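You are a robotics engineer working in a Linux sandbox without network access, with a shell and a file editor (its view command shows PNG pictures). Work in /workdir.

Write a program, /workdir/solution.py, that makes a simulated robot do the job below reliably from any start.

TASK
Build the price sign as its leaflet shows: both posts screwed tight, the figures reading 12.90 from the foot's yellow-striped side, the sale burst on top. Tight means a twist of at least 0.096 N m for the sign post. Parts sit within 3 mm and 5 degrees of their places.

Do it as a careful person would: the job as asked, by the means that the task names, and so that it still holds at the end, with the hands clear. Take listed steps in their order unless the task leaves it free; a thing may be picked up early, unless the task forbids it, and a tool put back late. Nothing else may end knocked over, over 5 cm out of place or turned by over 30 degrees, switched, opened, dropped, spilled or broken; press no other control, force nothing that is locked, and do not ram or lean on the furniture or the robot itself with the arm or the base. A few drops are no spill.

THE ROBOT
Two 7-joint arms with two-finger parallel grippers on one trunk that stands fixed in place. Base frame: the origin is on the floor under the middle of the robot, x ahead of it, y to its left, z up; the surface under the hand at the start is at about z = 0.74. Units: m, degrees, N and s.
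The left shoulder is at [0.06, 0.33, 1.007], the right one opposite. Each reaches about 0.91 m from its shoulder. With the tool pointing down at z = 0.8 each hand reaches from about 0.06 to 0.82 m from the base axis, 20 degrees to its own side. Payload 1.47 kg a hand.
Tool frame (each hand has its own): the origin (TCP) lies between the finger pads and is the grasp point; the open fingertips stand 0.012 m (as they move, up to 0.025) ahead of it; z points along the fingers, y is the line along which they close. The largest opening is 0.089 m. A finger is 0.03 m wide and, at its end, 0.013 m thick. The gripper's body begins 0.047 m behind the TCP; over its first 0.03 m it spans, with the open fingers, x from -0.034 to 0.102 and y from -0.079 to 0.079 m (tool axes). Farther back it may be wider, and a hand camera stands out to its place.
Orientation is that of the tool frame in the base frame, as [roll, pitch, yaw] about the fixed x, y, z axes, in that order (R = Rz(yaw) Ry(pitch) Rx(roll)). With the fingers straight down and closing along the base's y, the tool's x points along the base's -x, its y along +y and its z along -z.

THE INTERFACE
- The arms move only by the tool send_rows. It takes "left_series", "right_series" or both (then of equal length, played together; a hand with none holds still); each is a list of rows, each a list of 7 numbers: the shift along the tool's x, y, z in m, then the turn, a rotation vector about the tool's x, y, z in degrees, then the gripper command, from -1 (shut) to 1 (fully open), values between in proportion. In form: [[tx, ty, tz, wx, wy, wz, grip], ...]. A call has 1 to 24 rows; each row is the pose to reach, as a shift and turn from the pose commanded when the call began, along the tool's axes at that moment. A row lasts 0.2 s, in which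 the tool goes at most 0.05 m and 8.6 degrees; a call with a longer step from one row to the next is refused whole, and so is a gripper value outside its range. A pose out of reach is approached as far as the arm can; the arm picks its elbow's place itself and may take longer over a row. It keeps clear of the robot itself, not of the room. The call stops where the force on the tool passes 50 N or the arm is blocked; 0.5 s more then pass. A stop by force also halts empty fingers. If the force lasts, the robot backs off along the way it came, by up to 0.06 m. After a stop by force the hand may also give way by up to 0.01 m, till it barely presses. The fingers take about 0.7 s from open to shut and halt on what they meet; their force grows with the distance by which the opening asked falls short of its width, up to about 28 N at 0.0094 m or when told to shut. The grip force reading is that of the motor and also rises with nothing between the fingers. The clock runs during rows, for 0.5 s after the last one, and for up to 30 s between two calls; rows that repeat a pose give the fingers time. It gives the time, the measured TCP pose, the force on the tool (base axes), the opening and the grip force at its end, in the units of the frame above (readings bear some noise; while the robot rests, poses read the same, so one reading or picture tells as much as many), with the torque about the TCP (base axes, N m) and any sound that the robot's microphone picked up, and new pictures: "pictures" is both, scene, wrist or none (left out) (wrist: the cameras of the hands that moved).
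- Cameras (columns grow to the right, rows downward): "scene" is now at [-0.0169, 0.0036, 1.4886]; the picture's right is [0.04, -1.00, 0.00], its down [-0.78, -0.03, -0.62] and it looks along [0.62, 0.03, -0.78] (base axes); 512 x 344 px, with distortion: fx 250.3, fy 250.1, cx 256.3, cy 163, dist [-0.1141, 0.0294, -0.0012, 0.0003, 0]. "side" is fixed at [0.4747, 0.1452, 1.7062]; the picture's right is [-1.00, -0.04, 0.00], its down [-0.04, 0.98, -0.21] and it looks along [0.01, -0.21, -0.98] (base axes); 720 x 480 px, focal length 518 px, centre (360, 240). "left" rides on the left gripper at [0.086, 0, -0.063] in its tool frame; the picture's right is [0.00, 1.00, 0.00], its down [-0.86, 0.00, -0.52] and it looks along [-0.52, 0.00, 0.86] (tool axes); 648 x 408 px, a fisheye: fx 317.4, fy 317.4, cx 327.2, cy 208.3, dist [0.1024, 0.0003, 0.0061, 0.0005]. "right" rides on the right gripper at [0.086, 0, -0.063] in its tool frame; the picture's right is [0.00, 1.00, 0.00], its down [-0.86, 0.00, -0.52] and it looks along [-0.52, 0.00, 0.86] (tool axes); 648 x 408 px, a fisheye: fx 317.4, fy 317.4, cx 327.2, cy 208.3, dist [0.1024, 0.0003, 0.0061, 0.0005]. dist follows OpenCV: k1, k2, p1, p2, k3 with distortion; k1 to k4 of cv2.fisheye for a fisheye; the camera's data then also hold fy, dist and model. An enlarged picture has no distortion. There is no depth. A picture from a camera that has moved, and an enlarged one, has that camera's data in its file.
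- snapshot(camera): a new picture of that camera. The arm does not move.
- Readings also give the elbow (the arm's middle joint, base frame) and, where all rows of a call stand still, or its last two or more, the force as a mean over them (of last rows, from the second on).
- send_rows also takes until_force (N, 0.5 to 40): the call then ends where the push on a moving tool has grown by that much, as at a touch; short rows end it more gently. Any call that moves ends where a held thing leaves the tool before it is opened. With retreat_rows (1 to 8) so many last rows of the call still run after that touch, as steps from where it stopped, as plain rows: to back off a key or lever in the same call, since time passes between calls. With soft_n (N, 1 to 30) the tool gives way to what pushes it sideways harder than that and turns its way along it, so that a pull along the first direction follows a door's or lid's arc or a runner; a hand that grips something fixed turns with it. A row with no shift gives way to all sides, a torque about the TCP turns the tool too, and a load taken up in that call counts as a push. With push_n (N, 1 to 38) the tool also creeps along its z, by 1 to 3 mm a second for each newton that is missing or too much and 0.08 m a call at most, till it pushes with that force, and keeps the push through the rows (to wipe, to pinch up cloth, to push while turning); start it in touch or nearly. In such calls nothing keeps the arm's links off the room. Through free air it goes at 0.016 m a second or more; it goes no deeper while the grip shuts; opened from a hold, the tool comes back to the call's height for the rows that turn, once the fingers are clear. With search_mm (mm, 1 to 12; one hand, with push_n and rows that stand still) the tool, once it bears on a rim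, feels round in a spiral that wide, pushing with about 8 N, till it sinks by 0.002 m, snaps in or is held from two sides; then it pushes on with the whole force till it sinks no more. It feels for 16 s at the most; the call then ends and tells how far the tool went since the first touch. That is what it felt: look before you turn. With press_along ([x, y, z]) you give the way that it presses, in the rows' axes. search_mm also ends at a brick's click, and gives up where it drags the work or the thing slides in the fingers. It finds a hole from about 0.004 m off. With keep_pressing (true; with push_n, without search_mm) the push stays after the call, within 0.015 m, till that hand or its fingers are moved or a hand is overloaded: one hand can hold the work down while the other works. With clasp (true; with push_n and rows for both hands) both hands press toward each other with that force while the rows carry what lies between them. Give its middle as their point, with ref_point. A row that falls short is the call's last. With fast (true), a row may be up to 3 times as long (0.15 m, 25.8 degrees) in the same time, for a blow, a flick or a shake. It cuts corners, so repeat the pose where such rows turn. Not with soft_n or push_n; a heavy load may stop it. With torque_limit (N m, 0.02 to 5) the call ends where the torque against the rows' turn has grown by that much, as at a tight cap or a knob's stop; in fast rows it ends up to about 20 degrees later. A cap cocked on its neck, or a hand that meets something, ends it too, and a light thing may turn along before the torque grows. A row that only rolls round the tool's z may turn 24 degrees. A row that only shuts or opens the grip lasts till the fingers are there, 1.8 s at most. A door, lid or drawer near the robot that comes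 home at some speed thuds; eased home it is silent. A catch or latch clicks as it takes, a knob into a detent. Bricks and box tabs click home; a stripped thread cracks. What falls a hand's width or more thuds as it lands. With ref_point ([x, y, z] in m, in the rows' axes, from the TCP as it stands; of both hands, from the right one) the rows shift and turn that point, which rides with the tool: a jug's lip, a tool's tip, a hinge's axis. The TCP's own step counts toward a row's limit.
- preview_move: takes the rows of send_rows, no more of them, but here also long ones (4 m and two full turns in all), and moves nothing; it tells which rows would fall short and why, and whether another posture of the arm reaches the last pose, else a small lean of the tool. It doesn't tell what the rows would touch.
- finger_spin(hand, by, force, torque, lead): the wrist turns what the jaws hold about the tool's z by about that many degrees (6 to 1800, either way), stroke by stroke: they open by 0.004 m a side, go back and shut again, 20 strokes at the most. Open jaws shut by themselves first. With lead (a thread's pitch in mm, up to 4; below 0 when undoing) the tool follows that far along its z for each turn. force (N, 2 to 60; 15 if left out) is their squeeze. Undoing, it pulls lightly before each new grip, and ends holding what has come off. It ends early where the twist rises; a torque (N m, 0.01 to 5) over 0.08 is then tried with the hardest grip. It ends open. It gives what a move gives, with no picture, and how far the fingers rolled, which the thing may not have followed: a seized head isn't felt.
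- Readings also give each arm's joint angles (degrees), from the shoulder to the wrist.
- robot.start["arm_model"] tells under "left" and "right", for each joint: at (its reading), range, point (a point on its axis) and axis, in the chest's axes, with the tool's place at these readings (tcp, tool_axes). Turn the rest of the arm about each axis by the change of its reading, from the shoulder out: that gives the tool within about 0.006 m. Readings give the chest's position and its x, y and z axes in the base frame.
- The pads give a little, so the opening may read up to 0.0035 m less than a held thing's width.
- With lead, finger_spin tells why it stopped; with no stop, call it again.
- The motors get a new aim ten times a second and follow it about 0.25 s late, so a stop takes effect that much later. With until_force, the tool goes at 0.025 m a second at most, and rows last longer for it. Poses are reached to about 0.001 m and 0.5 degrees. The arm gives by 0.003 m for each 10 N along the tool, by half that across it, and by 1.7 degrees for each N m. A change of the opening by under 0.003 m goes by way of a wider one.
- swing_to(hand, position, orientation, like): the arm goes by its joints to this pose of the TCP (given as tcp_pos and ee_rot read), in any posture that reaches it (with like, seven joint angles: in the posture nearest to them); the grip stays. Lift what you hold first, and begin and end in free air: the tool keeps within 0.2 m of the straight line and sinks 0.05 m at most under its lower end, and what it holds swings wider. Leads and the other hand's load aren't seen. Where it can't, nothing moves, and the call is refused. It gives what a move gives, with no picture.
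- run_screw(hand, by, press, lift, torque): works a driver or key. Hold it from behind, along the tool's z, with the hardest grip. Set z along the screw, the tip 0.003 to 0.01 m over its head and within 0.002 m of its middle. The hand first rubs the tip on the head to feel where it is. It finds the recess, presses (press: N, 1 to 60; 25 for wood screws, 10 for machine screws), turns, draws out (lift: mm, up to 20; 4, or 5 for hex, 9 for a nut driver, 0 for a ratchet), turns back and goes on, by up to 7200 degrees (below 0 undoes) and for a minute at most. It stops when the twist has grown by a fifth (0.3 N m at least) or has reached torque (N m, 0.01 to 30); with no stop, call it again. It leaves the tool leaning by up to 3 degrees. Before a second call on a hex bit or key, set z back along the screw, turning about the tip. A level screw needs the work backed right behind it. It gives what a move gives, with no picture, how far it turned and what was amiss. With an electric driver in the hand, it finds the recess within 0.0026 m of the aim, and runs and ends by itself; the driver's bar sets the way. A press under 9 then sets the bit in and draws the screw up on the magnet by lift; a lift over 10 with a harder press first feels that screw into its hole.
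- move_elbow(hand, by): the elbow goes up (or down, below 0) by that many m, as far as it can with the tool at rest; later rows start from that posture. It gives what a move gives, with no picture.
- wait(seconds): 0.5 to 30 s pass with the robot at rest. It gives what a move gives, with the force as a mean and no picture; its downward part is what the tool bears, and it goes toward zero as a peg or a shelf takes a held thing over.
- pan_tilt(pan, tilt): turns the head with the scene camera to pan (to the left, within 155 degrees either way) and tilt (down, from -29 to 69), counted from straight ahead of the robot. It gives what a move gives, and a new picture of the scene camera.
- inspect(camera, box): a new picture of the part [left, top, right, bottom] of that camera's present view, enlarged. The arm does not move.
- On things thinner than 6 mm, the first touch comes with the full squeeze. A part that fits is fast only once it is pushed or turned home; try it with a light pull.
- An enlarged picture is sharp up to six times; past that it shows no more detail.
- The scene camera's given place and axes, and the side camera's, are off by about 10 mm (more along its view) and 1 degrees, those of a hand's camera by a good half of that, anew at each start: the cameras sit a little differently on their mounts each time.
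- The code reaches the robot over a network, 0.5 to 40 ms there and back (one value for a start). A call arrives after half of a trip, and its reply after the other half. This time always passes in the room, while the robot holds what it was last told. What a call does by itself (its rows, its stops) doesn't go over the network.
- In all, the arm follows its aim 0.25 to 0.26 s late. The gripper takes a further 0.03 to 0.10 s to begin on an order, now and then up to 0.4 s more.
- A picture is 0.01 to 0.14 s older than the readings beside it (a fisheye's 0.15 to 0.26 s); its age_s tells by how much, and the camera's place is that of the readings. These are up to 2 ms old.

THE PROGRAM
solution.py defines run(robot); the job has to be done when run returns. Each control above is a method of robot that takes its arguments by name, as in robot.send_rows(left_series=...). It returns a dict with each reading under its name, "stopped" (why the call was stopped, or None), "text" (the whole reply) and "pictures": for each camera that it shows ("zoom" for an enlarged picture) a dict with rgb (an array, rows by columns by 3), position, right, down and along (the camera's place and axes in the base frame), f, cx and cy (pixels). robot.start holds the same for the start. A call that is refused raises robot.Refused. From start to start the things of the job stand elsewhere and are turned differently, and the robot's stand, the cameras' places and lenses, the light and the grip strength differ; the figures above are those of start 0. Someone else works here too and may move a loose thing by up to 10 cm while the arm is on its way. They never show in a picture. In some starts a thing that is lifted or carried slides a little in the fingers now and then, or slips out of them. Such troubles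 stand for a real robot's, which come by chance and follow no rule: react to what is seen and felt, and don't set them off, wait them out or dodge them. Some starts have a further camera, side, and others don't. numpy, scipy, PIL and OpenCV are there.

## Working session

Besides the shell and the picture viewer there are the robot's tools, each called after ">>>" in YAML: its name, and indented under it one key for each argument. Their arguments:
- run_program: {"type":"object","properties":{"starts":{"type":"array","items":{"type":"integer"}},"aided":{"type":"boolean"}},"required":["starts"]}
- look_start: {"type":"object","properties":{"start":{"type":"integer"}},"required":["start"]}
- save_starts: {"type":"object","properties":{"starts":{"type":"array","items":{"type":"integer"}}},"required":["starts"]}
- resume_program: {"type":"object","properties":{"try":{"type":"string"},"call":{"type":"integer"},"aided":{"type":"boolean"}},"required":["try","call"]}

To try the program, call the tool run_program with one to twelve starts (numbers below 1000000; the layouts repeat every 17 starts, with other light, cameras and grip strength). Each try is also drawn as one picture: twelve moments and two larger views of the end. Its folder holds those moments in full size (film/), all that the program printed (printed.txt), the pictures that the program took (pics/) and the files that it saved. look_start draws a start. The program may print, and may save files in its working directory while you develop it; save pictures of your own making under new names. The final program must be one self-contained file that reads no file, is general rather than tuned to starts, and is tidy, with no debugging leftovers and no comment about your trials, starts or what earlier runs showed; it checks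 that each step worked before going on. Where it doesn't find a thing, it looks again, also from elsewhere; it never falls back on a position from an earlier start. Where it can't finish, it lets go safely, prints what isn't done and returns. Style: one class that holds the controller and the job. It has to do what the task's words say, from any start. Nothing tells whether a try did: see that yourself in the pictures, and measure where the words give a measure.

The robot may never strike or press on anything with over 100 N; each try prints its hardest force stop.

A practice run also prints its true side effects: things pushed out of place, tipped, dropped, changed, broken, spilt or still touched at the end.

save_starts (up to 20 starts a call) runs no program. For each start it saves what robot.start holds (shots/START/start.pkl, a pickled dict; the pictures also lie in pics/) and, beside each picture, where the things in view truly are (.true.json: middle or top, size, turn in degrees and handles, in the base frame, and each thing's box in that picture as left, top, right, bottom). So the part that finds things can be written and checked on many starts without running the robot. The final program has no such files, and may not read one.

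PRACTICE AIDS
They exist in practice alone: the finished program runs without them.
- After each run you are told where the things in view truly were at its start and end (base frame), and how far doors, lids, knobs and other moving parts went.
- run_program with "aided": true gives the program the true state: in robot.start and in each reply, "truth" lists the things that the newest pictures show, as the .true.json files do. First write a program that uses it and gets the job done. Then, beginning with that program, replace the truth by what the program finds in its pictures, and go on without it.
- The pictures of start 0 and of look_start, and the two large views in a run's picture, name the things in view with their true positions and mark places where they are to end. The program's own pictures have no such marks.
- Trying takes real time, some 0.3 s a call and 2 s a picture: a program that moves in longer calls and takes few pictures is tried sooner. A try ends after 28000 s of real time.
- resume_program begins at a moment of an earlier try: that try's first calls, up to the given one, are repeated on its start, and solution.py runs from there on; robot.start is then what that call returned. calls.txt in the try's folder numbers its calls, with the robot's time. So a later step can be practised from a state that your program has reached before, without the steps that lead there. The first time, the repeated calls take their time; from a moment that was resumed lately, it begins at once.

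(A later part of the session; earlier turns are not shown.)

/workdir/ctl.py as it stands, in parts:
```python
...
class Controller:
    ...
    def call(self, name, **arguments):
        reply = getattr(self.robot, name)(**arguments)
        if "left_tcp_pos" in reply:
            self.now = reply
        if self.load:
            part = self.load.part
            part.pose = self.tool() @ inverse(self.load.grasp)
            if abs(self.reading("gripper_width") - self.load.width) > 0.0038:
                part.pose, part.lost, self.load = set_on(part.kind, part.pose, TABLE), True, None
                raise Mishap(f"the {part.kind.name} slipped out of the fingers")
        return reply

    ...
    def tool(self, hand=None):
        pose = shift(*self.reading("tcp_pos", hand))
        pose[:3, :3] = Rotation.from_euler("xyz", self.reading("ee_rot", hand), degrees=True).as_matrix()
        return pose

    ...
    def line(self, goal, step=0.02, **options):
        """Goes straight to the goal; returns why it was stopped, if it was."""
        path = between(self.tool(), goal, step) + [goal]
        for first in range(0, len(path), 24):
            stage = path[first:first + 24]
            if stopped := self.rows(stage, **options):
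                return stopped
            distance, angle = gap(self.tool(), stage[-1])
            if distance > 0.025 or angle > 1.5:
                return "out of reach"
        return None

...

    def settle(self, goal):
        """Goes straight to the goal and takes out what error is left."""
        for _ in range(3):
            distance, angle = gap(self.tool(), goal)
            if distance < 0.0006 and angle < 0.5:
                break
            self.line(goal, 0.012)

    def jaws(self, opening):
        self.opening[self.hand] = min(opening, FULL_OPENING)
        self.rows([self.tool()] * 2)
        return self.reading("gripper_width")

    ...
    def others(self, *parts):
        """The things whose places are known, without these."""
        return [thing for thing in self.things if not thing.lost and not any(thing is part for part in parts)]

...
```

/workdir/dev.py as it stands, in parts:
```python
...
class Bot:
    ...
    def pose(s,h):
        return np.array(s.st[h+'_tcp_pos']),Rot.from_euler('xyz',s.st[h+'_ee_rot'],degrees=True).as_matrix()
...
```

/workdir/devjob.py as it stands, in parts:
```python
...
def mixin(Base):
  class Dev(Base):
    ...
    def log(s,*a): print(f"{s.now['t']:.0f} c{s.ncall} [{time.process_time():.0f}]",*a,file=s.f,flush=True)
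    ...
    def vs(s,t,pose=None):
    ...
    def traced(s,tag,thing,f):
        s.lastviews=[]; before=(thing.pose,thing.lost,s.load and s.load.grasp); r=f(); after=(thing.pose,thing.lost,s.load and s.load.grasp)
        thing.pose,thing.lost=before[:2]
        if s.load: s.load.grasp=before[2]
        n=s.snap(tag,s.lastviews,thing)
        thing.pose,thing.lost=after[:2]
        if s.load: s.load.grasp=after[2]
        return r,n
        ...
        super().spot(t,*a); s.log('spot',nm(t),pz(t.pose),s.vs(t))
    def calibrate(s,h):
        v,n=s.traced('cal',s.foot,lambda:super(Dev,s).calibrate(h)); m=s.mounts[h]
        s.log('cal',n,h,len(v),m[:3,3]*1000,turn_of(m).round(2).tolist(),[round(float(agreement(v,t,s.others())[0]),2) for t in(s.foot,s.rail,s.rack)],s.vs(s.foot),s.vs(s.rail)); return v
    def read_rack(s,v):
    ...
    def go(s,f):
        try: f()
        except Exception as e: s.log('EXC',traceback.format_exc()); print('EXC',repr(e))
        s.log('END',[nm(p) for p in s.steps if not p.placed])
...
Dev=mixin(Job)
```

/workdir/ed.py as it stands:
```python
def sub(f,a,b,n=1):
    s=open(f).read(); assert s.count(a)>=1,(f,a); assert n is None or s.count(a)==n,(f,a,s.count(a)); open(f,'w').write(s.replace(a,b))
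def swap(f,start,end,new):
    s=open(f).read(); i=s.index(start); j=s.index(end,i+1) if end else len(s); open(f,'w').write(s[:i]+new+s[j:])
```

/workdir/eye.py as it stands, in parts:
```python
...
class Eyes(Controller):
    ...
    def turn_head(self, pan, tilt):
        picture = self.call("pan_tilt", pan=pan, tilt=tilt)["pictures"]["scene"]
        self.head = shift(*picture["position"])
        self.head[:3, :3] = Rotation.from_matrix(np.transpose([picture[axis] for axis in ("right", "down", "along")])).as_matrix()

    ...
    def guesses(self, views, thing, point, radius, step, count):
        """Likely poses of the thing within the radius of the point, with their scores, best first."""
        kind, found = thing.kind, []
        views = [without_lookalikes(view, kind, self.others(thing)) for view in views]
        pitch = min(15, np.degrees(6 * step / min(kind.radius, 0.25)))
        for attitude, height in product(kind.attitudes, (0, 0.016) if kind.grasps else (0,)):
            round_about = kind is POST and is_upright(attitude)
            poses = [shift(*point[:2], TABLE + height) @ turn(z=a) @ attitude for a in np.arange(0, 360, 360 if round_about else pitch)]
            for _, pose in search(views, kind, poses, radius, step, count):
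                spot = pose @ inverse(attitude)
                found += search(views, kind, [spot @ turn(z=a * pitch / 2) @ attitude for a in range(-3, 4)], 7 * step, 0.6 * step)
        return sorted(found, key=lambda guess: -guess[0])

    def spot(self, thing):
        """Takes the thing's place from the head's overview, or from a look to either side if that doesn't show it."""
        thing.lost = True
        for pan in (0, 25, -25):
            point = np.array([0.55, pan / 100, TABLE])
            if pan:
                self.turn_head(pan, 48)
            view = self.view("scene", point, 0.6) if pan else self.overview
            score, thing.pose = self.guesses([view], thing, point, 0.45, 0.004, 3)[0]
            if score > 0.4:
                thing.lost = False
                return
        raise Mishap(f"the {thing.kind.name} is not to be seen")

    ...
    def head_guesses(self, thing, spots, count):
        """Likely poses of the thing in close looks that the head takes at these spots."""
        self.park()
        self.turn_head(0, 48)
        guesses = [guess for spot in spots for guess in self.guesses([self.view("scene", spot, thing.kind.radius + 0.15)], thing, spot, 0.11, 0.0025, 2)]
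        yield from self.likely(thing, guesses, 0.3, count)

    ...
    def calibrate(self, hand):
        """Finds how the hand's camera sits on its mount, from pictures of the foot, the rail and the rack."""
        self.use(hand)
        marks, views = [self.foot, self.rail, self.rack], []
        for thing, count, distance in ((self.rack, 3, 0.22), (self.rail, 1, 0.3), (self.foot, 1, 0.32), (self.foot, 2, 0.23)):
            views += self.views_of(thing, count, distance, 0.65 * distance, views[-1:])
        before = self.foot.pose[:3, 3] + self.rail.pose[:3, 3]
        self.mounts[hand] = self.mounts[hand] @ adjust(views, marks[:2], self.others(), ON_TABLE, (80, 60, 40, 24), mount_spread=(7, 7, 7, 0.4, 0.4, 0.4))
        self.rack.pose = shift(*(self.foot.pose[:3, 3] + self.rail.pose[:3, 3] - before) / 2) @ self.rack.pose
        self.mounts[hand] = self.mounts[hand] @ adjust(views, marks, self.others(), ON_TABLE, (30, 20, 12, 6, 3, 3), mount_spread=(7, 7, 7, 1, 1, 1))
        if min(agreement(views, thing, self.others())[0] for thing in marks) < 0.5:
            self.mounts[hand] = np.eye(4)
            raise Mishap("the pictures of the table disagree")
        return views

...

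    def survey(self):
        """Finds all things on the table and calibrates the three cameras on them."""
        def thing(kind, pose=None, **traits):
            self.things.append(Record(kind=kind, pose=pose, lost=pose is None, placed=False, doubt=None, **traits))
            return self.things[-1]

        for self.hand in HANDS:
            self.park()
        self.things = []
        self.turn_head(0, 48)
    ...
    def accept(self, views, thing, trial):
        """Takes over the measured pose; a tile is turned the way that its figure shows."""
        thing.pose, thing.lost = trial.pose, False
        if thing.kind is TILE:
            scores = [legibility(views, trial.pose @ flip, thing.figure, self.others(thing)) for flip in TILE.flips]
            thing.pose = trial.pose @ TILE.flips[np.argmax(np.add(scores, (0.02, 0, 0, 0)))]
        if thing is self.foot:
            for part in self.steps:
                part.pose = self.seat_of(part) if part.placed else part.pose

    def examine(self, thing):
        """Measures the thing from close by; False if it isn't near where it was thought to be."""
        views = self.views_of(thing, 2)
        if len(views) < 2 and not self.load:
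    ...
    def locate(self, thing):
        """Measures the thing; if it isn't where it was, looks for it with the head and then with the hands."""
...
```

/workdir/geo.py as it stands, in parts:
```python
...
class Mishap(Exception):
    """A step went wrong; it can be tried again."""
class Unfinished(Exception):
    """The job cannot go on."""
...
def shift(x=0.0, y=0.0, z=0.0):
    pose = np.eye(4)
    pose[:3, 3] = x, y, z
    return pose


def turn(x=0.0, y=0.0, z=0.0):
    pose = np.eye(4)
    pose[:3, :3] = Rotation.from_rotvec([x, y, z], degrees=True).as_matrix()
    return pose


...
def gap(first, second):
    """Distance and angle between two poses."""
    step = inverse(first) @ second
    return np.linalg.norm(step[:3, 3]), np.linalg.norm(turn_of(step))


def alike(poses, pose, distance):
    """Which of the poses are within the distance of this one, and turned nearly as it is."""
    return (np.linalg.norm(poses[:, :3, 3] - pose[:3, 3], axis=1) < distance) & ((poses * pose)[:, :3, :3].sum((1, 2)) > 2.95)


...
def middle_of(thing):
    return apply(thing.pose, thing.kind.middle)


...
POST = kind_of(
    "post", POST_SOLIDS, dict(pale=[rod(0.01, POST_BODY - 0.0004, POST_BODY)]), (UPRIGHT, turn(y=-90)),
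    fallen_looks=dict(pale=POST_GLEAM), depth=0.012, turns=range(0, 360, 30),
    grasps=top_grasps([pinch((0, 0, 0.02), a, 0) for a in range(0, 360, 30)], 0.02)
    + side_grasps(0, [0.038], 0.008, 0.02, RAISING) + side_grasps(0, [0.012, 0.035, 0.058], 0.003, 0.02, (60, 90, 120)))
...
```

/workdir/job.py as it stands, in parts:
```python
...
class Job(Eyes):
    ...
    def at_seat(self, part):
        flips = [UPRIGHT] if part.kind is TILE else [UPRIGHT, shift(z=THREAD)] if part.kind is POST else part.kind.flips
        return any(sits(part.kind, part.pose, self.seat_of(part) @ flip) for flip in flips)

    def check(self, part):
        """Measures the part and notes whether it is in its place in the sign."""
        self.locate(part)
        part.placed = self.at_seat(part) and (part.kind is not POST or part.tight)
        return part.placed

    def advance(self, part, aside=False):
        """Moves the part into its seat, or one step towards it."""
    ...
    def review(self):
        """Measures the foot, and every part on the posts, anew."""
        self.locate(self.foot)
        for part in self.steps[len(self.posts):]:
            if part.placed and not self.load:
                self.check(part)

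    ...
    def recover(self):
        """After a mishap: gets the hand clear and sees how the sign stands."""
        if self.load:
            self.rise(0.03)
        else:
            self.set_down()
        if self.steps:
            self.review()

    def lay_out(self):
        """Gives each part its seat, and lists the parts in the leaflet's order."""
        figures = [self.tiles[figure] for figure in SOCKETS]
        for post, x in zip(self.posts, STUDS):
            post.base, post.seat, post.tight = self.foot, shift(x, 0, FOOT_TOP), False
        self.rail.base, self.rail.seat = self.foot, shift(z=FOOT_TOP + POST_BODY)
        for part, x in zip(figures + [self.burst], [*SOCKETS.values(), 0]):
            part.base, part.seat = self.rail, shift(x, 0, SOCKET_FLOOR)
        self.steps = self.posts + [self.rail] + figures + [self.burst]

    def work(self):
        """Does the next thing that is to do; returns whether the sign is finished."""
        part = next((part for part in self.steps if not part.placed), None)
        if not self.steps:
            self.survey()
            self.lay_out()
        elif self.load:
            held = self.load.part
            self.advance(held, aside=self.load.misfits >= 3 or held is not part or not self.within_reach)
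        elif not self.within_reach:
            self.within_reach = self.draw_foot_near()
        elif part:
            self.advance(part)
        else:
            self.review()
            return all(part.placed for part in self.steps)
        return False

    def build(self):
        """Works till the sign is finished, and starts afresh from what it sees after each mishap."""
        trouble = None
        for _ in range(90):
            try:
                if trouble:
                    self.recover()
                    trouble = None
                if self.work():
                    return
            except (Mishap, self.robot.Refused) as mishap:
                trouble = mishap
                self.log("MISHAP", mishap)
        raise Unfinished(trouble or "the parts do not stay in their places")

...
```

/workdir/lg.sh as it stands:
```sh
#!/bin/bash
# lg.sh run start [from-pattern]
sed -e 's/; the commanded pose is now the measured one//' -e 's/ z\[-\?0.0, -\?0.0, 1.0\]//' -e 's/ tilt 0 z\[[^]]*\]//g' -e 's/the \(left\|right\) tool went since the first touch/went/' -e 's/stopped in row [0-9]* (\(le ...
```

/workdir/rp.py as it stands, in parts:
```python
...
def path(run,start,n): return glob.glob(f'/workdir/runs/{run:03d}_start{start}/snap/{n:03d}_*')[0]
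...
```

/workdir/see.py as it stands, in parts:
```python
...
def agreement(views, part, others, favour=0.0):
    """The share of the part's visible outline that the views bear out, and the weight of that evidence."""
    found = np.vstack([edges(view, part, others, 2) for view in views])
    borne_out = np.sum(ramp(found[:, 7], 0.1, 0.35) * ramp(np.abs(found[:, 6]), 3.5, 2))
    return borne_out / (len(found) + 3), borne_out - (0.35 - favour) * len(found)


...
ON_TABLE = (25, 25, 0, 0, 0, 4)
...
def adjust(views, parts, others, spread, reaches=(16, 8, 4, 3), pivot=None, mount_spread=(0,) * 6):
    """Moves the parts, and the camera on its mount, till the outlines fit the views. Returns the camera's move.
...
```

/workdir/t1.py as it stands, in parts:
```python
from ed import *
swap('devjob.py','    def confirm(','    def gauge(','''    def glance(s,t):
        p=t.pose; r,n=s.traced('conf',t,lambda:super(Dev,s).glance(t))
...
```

```bash
cd /workdir && ls -l --time-style=full-iso runs/023_*/log.txt | awk '{print $7,$9}'; for d in runs/023_*; do ls -l --time-style=full-iso $d/snap 2>/dev/null | sed -n 2p | awk '{print $7}'; done; ./lg.sh 23 38 170 | sed -n '/^3[3-9][0-9] /,/^560 /p' | head -60
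```

```text
17:49:31.808381422 runs/023_start11/log.txt
17:50:30.891748364 runs/023_start12/log.txt
17:52:12.337897482 runs/023_start38/log.txt
17:49:37.896924580 runs/023_start39/log.txt
19:18:21.260549195 runs/023_start4/log.txt
17:47:14.391798276 runs/023_start41/log.txt
17:46:10.495305650 runs/023_start43/log.txt
17:52:57.681294674 runs/023_start45/log.txt
17:49:51.296706337 runs/023_start50/log.txt
17:47:19.352984878 runs/023_start8/log.txt
17:29:02.833034122
17:29:28.463801974
17:29:07.104835369
17:30:04.989031330
17:29:35.537704767
17:30:07.321031226
17:29:00.131641087
17:29:34.330035364
17:28:56.490645260
361 c216 [27] exam 12 post l True 2 share 0.76 [599.9 91.1 757. ] yaw 9.3 | err [-0.1 0.1 -0.5] 0.0
361 c216 [27] PLACED post
371 c225 [28] exam 13 post l True 3 share 0.73 [542.5 210.2 748. ] yaw -134.8 | err [-0.5 0.2 0.5] 0.0
371 c225 [29] TAKE post left cost 0.2 final firm lean 0
390 c237 [29] conf 14 foot None share 0.93 moved 0.4 0.2 | err [-0.1 -1.5 0.5] 0.1
394 c241 [29] touch 22.5 above aim
394 c241 [29] lower post False off [ 1.2 0.9 37.5]
404 c247 [29] touch 5.0 above aim
404 c247 [29] lower post True off [-0.6 0.6 8. ]
418 c257 [30] exam 15 post l True 2 share 0.67 [501.5 162.5 740. ] yaw -134.9 | err [-0. 0.7 0.5] 0.0
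418 c257 [30] TAKE post left cost 0.2 final firm lean 0
437 c269 [30] MISHAP the post slipped out of the fingers
450 c280 [31] exam 16 foot l True 2 share 0.96 [659.9 100.3 740. ] yaw 9.4 | err [ 0.8 -0.9 0.5] 0.4
454 c302 [33] likely post [(0.8, [697, 121, 798]), (0.53, [714, 433, 782])]
470 c311 [34] exam 17 post l True 3 share 0.47 [697.2 122.3 756. ] yaw -15.0 | err [ 0.1 0.4 -0.5] 0.0
470 c311 [35] TAKE post left cost 0.2 final firm lean 0
492 c327 [35] conf 18 foot None share 0.98 moved 0.5 0.0 | err [ 0.3 -1. 0.5] 0.4
496 c331 [35] touch 26.8 above aim
496 c331 [35] lower post False off [-0.1 1. 41.8]
511 c341 [36] touch 24.2 above aim
511 c341 [36] lower post True off [ 0.3 0.4 -0.8]
522 c351 [36] exam 19 post l True 2 share 0.74 [499.7 141.2 740. ] yaw -44.9 | err [-0.4 -0.1 0.5] 0.0
522 c351 [36] TAKE post left cost 0.2 final firm lean 0
544 c369 [37] conf 20 foot None share 0.98 moved 0.0 0.1 | err [ 0.4 -1. 0.5] 0.4
552 c374 [37] touch 28.9 above aim
552 c374 [37] lower post True off [ 0.3 -0. 3.9]
641 c392 [37] exam 21 post l True 2 share 0.85 [718.8 111. 757. ] yaw 9.4 | err [-0.2 0.1 -0.5] 0.0
641 c392 [37] PLACED post
648 c398 [37] exam 22 rail l True 2 share 0.82 [700.6 -58.3 740. ] yaw -44.6 | err [-0.8 0.2 0.5] 0.4
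648 c398 [38] TAKE rail left cost 0.4 final firm lean 12
651 c402 [38] conf 23 rail None share 0.96 moved 0.2 0.0 | err [-0.9 0.3 0.5] 0.4
665 c413 [38] conf 24 foot None share 0.97 moved 0.5 0.1 | err [ 0.1 -0.6 0.5] 0.6
665 c414 [38] gauge 25 rail True share 0.93 [0.1 0. 0.1] [0. 0.1 0. ] | err [-0.4 0.5 0.2] 0.5
676 c422 [38] touch 25.1 above aim
676 c422 [38] lower rail True off [ 0.2 -0.1 0.1]
688 c432 [39] exam 26 rail l True 2 share 0.98 [659.4 100.4 827. ] yaw 9.9 | err [-0.5 0.4 -0.5] -0.1
688 c432 [39] PLACED rail
697 c439 [39] exam 27 tile1 l True 2 share 0.87 [554.5 -6.7 748. ] yaw -44.9 z[-0.0, 0.01, 1.0] | err [ 0.2 0.3 -0. ] 0.1
697 c439 [39] TAKE tile1 left cost 0.1 final firm lean 0
716 c454 [40] conf 28 foot None share 0.98 moved 0.8 0.1 | err [ 0.8 -0.2 0.5] 0.7
716 c455 [40] conf 29 rail None share 0.89 moved 0.7 0.1 | err [ 0.7 0.8 -0.5] -0.2
716 c456 [40] gauge 30 tile1 True share 0.45 [-0.1 0. 0.2] [ 0. 0. -0.] | err [0.8 0.4 1. ] 0.2
727 c464 [40] touch 25.6 above aim
727 c464 [40] lower tile1 True off [ 0.7 -0.2 0.6]
740 c474 [40] exam 31 tile1 l True 2 share 0.83 [583.4 87.9 842. ] yaw 9.8 | err [ 0.6 0.7 -0. ] -0.2
740 c474 [40] PLACED tile1
756 c482 [41] exam 32 tile2 r True 2 share 0.92 [ 696. -149. 748.] yaw -44.9 z[-0.0, -0.01, 1.0] | err [-0.1 0.2 -0. ] 0.1
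756 c482 [41] TAKE tile2 right cost 0.2 final firm lean 12
778 c498 [41] conf 33 foot None share 0.97 moved 0.8 0.2 | err [ 0. -0.6 0.5] 0.4
778 c499 [41] conf 34 rail None share 0.94 moved 0.4 0.2 | err [-0.5 -0.3 -0.5] -0.3
778 c500 [41] gauge 35 tile2 True share 0.82 [-0. 0. 0.1] [0. 0. 0.] | err [0.1 0.2 0.4] -0.2
788 c508 [41] touch 25.3 above aim
788 c508 [41] lower tile2 True off [ 0.3 -0.9 0.3]
805 c519 [42] exam 36 tile2 r True 2 share 0.78 [626.5 94.7 842. ] yaw 9.7 z[-0.0, 0.04, 1.0] | err [-0.2 0.8 -0. ] -0.3 tilt 2 z[0.842, 0.898]
805 c519 [42] PLACED tile2
819 c529 [42] exam 37 tile9 l True 2 share 0.94 [507. 40.6 748. ] yaw -44.9 | err [ 0.2 1.2 -0. ] 0.1
819 c529 [42] TAKE tile9 left cost 1.0 final firm lean 24
842 c547 [42] conf 38 foot None share 0.96 moved 0.4 0.1 | err [ 0.4 -0.6 0.5] 0.5
842 c548 [43] conf 39 rail None share 0.91 moved 0.4 0.2 | err [-0.1 0.4 -0.5] -0.3
842 c549 [43] gauge 40 tile9 True share 0.39 [-0. 0. -0.1] [0. 0. 0.] | err [ 0.2 -0.7 -0.5] -0.4
```

```bash
cd /workdir && ./lg.sh 23 50 170 | grep -v "touch\|conf.*None" | sed -n '14,48p'; ./lg.sh 23 39 170 | grep -v "conf.*None" | sed -n '/^3[5-9][0-9] /,/^5[6-9][0-9] /p' | head -40
```

```text
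117 c116 [17] rack {'0': (2, 0.92), '1': (3, 0.95), '2': (0, 0.69), '5': (5, 0.92), '7': (1, 0.96), '9': (4, 0.89)} head [-2.4 -5. 9.6] [ 0.3 0.3 -0.5]
117 c116 [19] PULL inf 0.7692740175712379 ('left', array([-116.9, -67.5, 0. ]), np.True_, np.float64(8.0))
136 c122 [20] exam 5 rail r True 2 share 0.94 [632.2 -60.7 740. ] yaw -53.0 | err [-0.1 0.4 0.5] -0.0
136 c122 [21] TAKE rail right cost 8.4 rest [ 660. -160. 740.] yaw -45.1 firm lean 12
146 c130 [21] ! send_rows [': the held thing left the tool']
148 c130 [21] MISHAP the rail slipped out of the fingers
162 c140 [22] exam 7 foot r True 2 share 0.98 [711.5 23.2 740. ] yaw -35.4 | err [ 0. -0.9 0.5] -0.4
162 c140 [24] PULL inf 0.7694676817487432 ('left', array([-116.9, -67.5, 0. ]), np.False_, np.float64(6.5))
205 c168 [26] exam 9 foot l True 3 share 0.97 [613.6 -6. 740. ] yaw -1.2 | err [-0.4 -0. 0.5] -0.2
213 c174 [26] exam 10 post l True 2 share 0.70 [563.1 161.3 748. ] yaw -135.1 | err [ 0.5 -0.8 0.5] 0.0
213 c174 [27] TAKE post left cost -0.0 final firm lean 0
242 c198 [27] ! send_rows ['went: [0.0011, 0.0023, -0.0082]', ': it sank and bears again, or is held from two sides']
248 c198 [27] lower post True off [-1.7 -2.2 4.9]
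332 c216 [27] exam 12 post l True 2 share 0.78 [553.4 -4. 757. ] yaw -0.9 | err [ 0.4 0. -0.5] 0.0
332 c216 [27] PLACED post
346 c224 [28] exam 13 post r True 2 share 0.72 [507.1 104.5 748. ] yaw -135.1 | err [-0.5 -0.3 0.5] 0.0
346 c224 [28] TAKE post right cost 0.1 final firm lean 0
374 c245 [28] lower post True off [-0.1 0.2 3.6]
460 c260 [28] exam 15 post r True 2 share 0.85 [673.2 -6.7 757. ] yaw -1.0 | err [ 0.2 0.3 -0.5] 0.0
460 c260 [28] PLACED post
464 c282 [35] likely rail [(0.82, [610, -94, 760]), (0.62, [654, -110, 760])]
482 c291 [38] exam 16 rail r True 3 share 0.83 [609.6 -93.1 740. ] yaw -20.1 | err [0.2 1.1 0.5] -0.1
482 c291 [39] TAKE rail right cost 0.2 final firm lean 0
504 c309 [39] gauge 19 rail True share 0.93 [-0.3 0. -0.7] [ 0. 0.4 -0. ] | err [-0.6 0.2 -0.1] -0.3
514 c316 [39] lower rail True off [-0.6 0.4 -0.5]
525 c326 [40] exam 20 rail r True 2 share 0.98 [613. -5.6 827. ] yaw -1.2 | err [ 0. 0.4 -0.5] -0.2
525 c326 [40] PLACED rail
538 c334 [40] exam 21 tile1 l True 2 share 0.94 [ 518.3 -113.1 748. ] yaw -45.1 z[-0.0, -0.01, 1.0] | err [ 0.2 0.3 -0. ] -0.1
538 c334 [40] TAKE tile1 left cost 0.0 final firm lean 0
554 c349 [41] gauge 24 tile1 True share 0.86 [-0.1 0. -0.3] [ 0. 0. -0.] | err [-0.6 0. 0.5] -0.3
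564 c356 [41] lower tile1 True off [0.7 0.4 0.5]
577 c367 [41] exam 25 tile1 l True 2 share 0.74 [535.3 -4.4 842. ] yaw -1.3 z[-0.0, -0.02, 1.0] | err [-0.7 0.1 -0. ] -0.3
577 c367 [41] PLACED tile1
593 c375 [42] exam 26 tile2 r True 2 share 0.90 [ 660.9 -254.7 748. ] yaw -45.1 | err [0.4 0.7 0. ] -0.1
593 c375 [42] TAKE tile2 right cost 0.0 final firm lean 0
362 c199 [20] exam 10 post l True 2 share 0.89 [617.3 114.8 757. ] yaw 105.3 | err [-0.3 -0.2 -0.5] 0.0
362 c199 [20] PLACED post
369 c205 [20] exam 11 rail l True 2 share 0.87 [537.5 -14.8 740. ] yaw -43.4 | err [0.2 0.5 0.5] 0.6
369 c205 [20] TAKE rail left cost 0.1 final firm lean 0
376 c211 [20] touch 10.2 above aim
377 c212 [20] MISHAP the fingers missed the rail
391 c224 [21] exam 13 foot l True 2 share 0.94 [633. 57.2 740. ] yaw 105.2 | err [0.2 0. 0.5] 0.2
407 c235 [24] exam 14 rail r True 3 share 0.90 [ 586. -100.8 740. ] yaw -43.2 | err [-0.1 0.1 0.5] -0.2
407 c235 [24] TAKE rail right cost 0.5 final firm lean 12
429 c250 [25] gauge 17 rail True share 0.83 [ 0.1 -0. 0. ] [-0. -0.2 0. ] | err [-0.3 -0.2 0.2] 0.1
437 c255 [25] touch 29.2 above aim
438 c256 [25] touch 29.2 above aim
438 c257 [25] ! send_rows ['went: [-0.0014, -0.0001, -0.0002]']
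455 c257 [25] lower rail False off [-0.3 -1.2 3.8]
458 c262 [26] gauge 19 rail True share 0.79 [ 0.4 0. -3.7] [ 0. -0.5 -0. ] | err [ 0. 0.2 -0.1] 0.1
469 c270 [26] touch 25.2 above aim
469 c270 [26] lower rail True off [ 0.1 -0.6 0.2]
481 c280 [26] exam 20 rail r True 2 share 0.96 [632.7 56.8 827. ] yaw -74.6 | err [ 0.1 -0.3 -0.5] 0.4
481 c280 [26] PLACED rail
493 c288 [27] exam 21 tile1 l True 2 share 0.91 [483.7 -77.2 748. ] yaw -44.9 | err [-0.1 1. 0. ] 0.1
493 c288 [27] TAKE tile1 left cost 0.0 final firm lean 0
513 c307 [27] gauge 24 tile1 True share 0.59 [-0.1 -0. 0.8] [-0. 0. 0.] | err [-0.4 0.2 0.3] 0.3
521 c311 [27] touch 26.9 above aim
521 c311 [27] lower tile1 False off [23.7 -0.9 44.9]
528 c317 [28] gauge 25 tile1 False share 0.03 [0. 0. 0.] [-0. -0. -0.] | err [ -0.3 -0. -29.4] 0.3 tilt 1 z[0.822, 0.878] <<<<<
536 c320 [28] lower tile1 True off [ 0.4 -0.3 -24.7]
550 c331 [28] exam 26 tile1 r True 2 share 0.95 [483.7 -77.9 748. ] yaw -44.9 z[-0.0, 0.01, 1.0] | err [ 0.4 0.3 -0. ] 0.1
550 c331 [28] TAKE tile1 right cost 0.0 final firm lean 0
573 c350 [29] gauge 29 tile1 True share 0.63 [0. 0. 0.2] [ 0. -0. 0.] | err [-0.2 -0.1 1. ] -0.5
```

```bash
cd /workdir && ls runs/023_start39 | head; sed -n '300,322p' runs/023_start39/calls.txt | cut -c1-260; ./lg.sh 23 39 250 | sed -n '/^49[0-9] /,/^53[0-9] /p'; ./lg.sh 23 45 250 | sed -n '/^5[2-4][0-9] /,/^59[0-9] /p'
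```

```text
calls.txt
film
film.png
log.txt
pics
printed.txt
snap
solution.py
300 507.7 s send_rows
301 509.4 s send_rows
302 511.1 s swing_to
303 511.8 s send_rows
304 512.9 s send_rows
305 512.9 s inspect
306 513.1 s inspect
307 513.2 s inspect
308 518.5 s send_rows
309 519.2 s send_rows
310 519.9 s send_rows
311 520.6 s send_rows
312 521.3 s send_rows
313 522.2 s send_rows
314 526.2 s swing_to
315 526.9 s send_rows
316 528.2 s send_rows
317 528.2 s inspect
318 529.3 s send_rows
319 531.2 s send_rows
320 536.3 s send_rows
321 537.4 s send_rows
322 538.7 s send_rows
493 c288 [27] exam 21 tile1 l True 2 share 0.91 [483.7 -77.2 748. ] yaw -44.9 | err [-0.1 1. 0. ] 0.1
493 c288 [27] TAKE tile1 left cost 0.0 final firm lean 0
513 c305 [27] conf 22 foot None share 0.98 moved 0.8 0.3 | err [-0.3 0.1 0.5] 0.2
513 c306 [27] conf 23 rail None share 0.97 moved 0.6 0.3 | err [-0.9 -0. -0.5] 0.5
513 c307 [27] gauge 24 tile1 True share 0.59 [-0.1 -0. 0.8] [-0. 0. 0.] | err [-0.4 0.2 0.3] 0.3
521 c311 [27] touch 26.9 above aim
521 c311 [27] lower tile1 False off [23.7 -0.9 44.9]
528 c317 [28] gauge 25 tile1 False share 0.03 [0. 0. 0.] [-0. -0. -0.] | err [ -0.3 -0. -29.4] 0.3 tilt 1 z[0.822, 0.878] <<<<<
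536 c320 [28] lower tile1 True off [ 0.4 -0.3 -24.7]
531 c299 [33] exam 21 tile1 l True 2 share 0.91 [518.9 -41.6 748. ] yaw -45.0 | err [0.4 0.8 0. ] 0.0
531 c299 [33] TAKE tile1 left cost 0.0 final firm lean 0
553 c314 [33] conf 22 foot None share 0.98 moved 0.9 0.0 | err [0.7 1.2 0.5] -0.2
553 c315 [34] conf 23 rail None share 0.97 moved 0.8 0.1 | err [ 0.2 0.5 -0.5] -0.1
553 c316 [34] gauge 24 tile1 True share 0.73 [-0.1 0. 1.9] [0. 0. 0.] | err [ 0.1 -0.7 2. ] -0.1
562 c320 [34] touch 26.5 above aim
562 c320 [34] lower tile1 False off [18.7 0.3 44.5]
568 c323 [34] MISHAP the tile slipped out of the fingers
585 c336 [35] exam 25 foot l True 2 share 0.98 [648.9 110.5 740. ] yaw 116.9 | err [ 0.5 -0.1 0.5] -0.1
593 c342 [35] exam 26 rail l True 2 share 0.97 [648.3 109.9 827. ] yaw 116.9 | err [-0.2 -0.2 -0.5] -0.1
```

```bash
cd /workdir && python - <<'E'
from ed import *
sub('eye.py','''        for attitude, height in product(kind.attitudes, (0, 0.016) if kind.grasps else (0,)):
''','''        for attitude, height in product(kind.attitudes, (0, 0.016)) if kind.grasps and self.steps else [(kind.attitudes[0], 0)]:
''')
swap('eye.py','''        before = self.foot.pose[:3, 3] + self.rail''','''        if min(agreement(views, thing''','''        for thing, radius in zip(marks, (0.07, 0.06, 0.025)):
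            before = middle_of(thing)
            thing.pose = self.guesses(views, thing, before, radius, 0.003, 1)[0][1]
            if thing is self.rail:
                self.rack.pose = shift(*middle_of(thing) - before) @ self.rack.pose
        self.mounts[hand] = self.mounts[hand] @ adjust(views, marks[:2], self.others(), ON_TABLE, (40, 24), mount_spread=(7, 7, 7, 0.4, 0.4, 0.4))
        self.mounts[hand] = self.mounts[hand] @ adjust(views, marks, self.others(), ON_TABLE, (30, 20, 12, 6, 3, 3), mount_spread=(7, 7, 7, 1, 1, 1))
''')
sub('eye.py','''    def survey(self):
        """Finds all things on the table and calibrates the three cameras on them."""''','''    def survey(self, pan=0):
        """Finds all things on the table and calibrates the three cameras on them."""''')
sub('eye.py','''        self.turn_head(0, 48)
        self.overview =''','''        self.turn_head(pan, 48)
        self.overview =''')
swap('ctl.py','    def settle(self, goal):','    def jaws(','''    def settle(self, goal):
        """Goes straight to the goal and takes out what error is left."""
        for _ in range(3):
            if not is_near(self.tool(), goal, 0.0006, 0.5):
                self.line(goal, 0.012)
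        if not is_near(self.tool(), goal, 0.005, 3):
            self.shunned[self.hand].append((goal, 3))
            raise Mishap(f"the {self.hand} hand did not get there")

''')
sub('ctl.py','''        distance, angle = gap(self.tool(), goal)
        if distance < 0.015 and angle < 6:
''','''        if is_near(self.tool(), goal, 0.015, 6):
''')
sub('ctl.py','''            distance, angle = gap(self.tool(), stage[-1])
            if distance > 0.025 or angle > 1.5:
''','''            if not is_near(self.tool(), stage[-1], 0.025, 1.5):
''')
sub('geo.py','''def alike(''','''def is_near(first, second, distance, angle):
    return np.less(gap(first, second), (distance, angle)).all()


def alike(''')
sub('job.py','''        part.placed = self.at_seat(part) and (part.kind is not POST or part.tight)
''','''        part.placed = self.at_seat(part) and (part.kind is not POST or part.tight)
        if part.placed and part is self.rail and part.pose[:3, 0] @ self.foot.pose[:3, 0] < 0:
            part.pose = part.pose @ turn(z=180)
''')
sub('job.py','''        if self.steps:
            self.review()

''','''        for part in self.steps:
            if part.lost:
                self.locate(part)
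        self.review()

''')
swap('job.py','    def lay_out(self):','        figures = [','''    def get_ready(self):
        """Surveys the table, with the head turned another way each time that this fails."""
        for pan in (0, 12, -12, 6, -6):
            with suppress(Mishap, Unfinished, self.robot.Refused):
                return self.survey(pan)
        raise Unfinished("the things on the table cannot be made out")

    def lay_out(self):
''')
sub('job.py','''    def lay_out(self):
        figures''','''    def lay_out(self):
        """Gives each part its seat, and lists the parts in the leaflet's order."""
        figures''')
sub('job.py','''        if not self.steps:
            self.survey()
            self.lay_out()
        elif self.load:
''','''        if self.load:
''')
sub('job.py','''        trouble = None
        for _ in range(90):''','''        self.get_ready()
        self.lay_out()
        trouble = None
        for _ in range(70):''')
sub('devjob.py','''    def calibrate(s,h):
        v,n=s.traced('cal',s.foot,lambda:super(Dev,s).calibrate(h)); m=s.mounts[h]
''','''    def survey(s,*a):
        try: return super().survey(*a)
        except Exception as e: s.log('MISHAP survey',repr(e)); raise
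    def calibrate(s,h):
        def f():
            try: return super(Dev,s).calibrate(h)
            except Mishap as e: return e
        v,n=s.traced('cal',s.foot,f); m=s.mounts[h]
        if isinstance(v,Mishap): s.log('cal',n,'FAILED',[round(float(agreement(s.lastviews,t,s.others())[0]),2) for t in(s.foot,s.rail,s.rack)],s.vs(s.foot),s.vs(s.rail)); raise v
''')
E
cat > surv.py <<'E'
import sys; sys.path.insert(0,'/workdir')
from devjob import *
def run(robot):
    d=Dev(robot)
    def f():
        d.get_ready(); d.lay_out()
        d.log('TILES',{k:(middle_of(t)*1000).round().tolist() for k,t in d.tiles.items()})
    d.go(f)
E
cp surv.py solution.py; python -c "import job"
```

```text
(no output)
```

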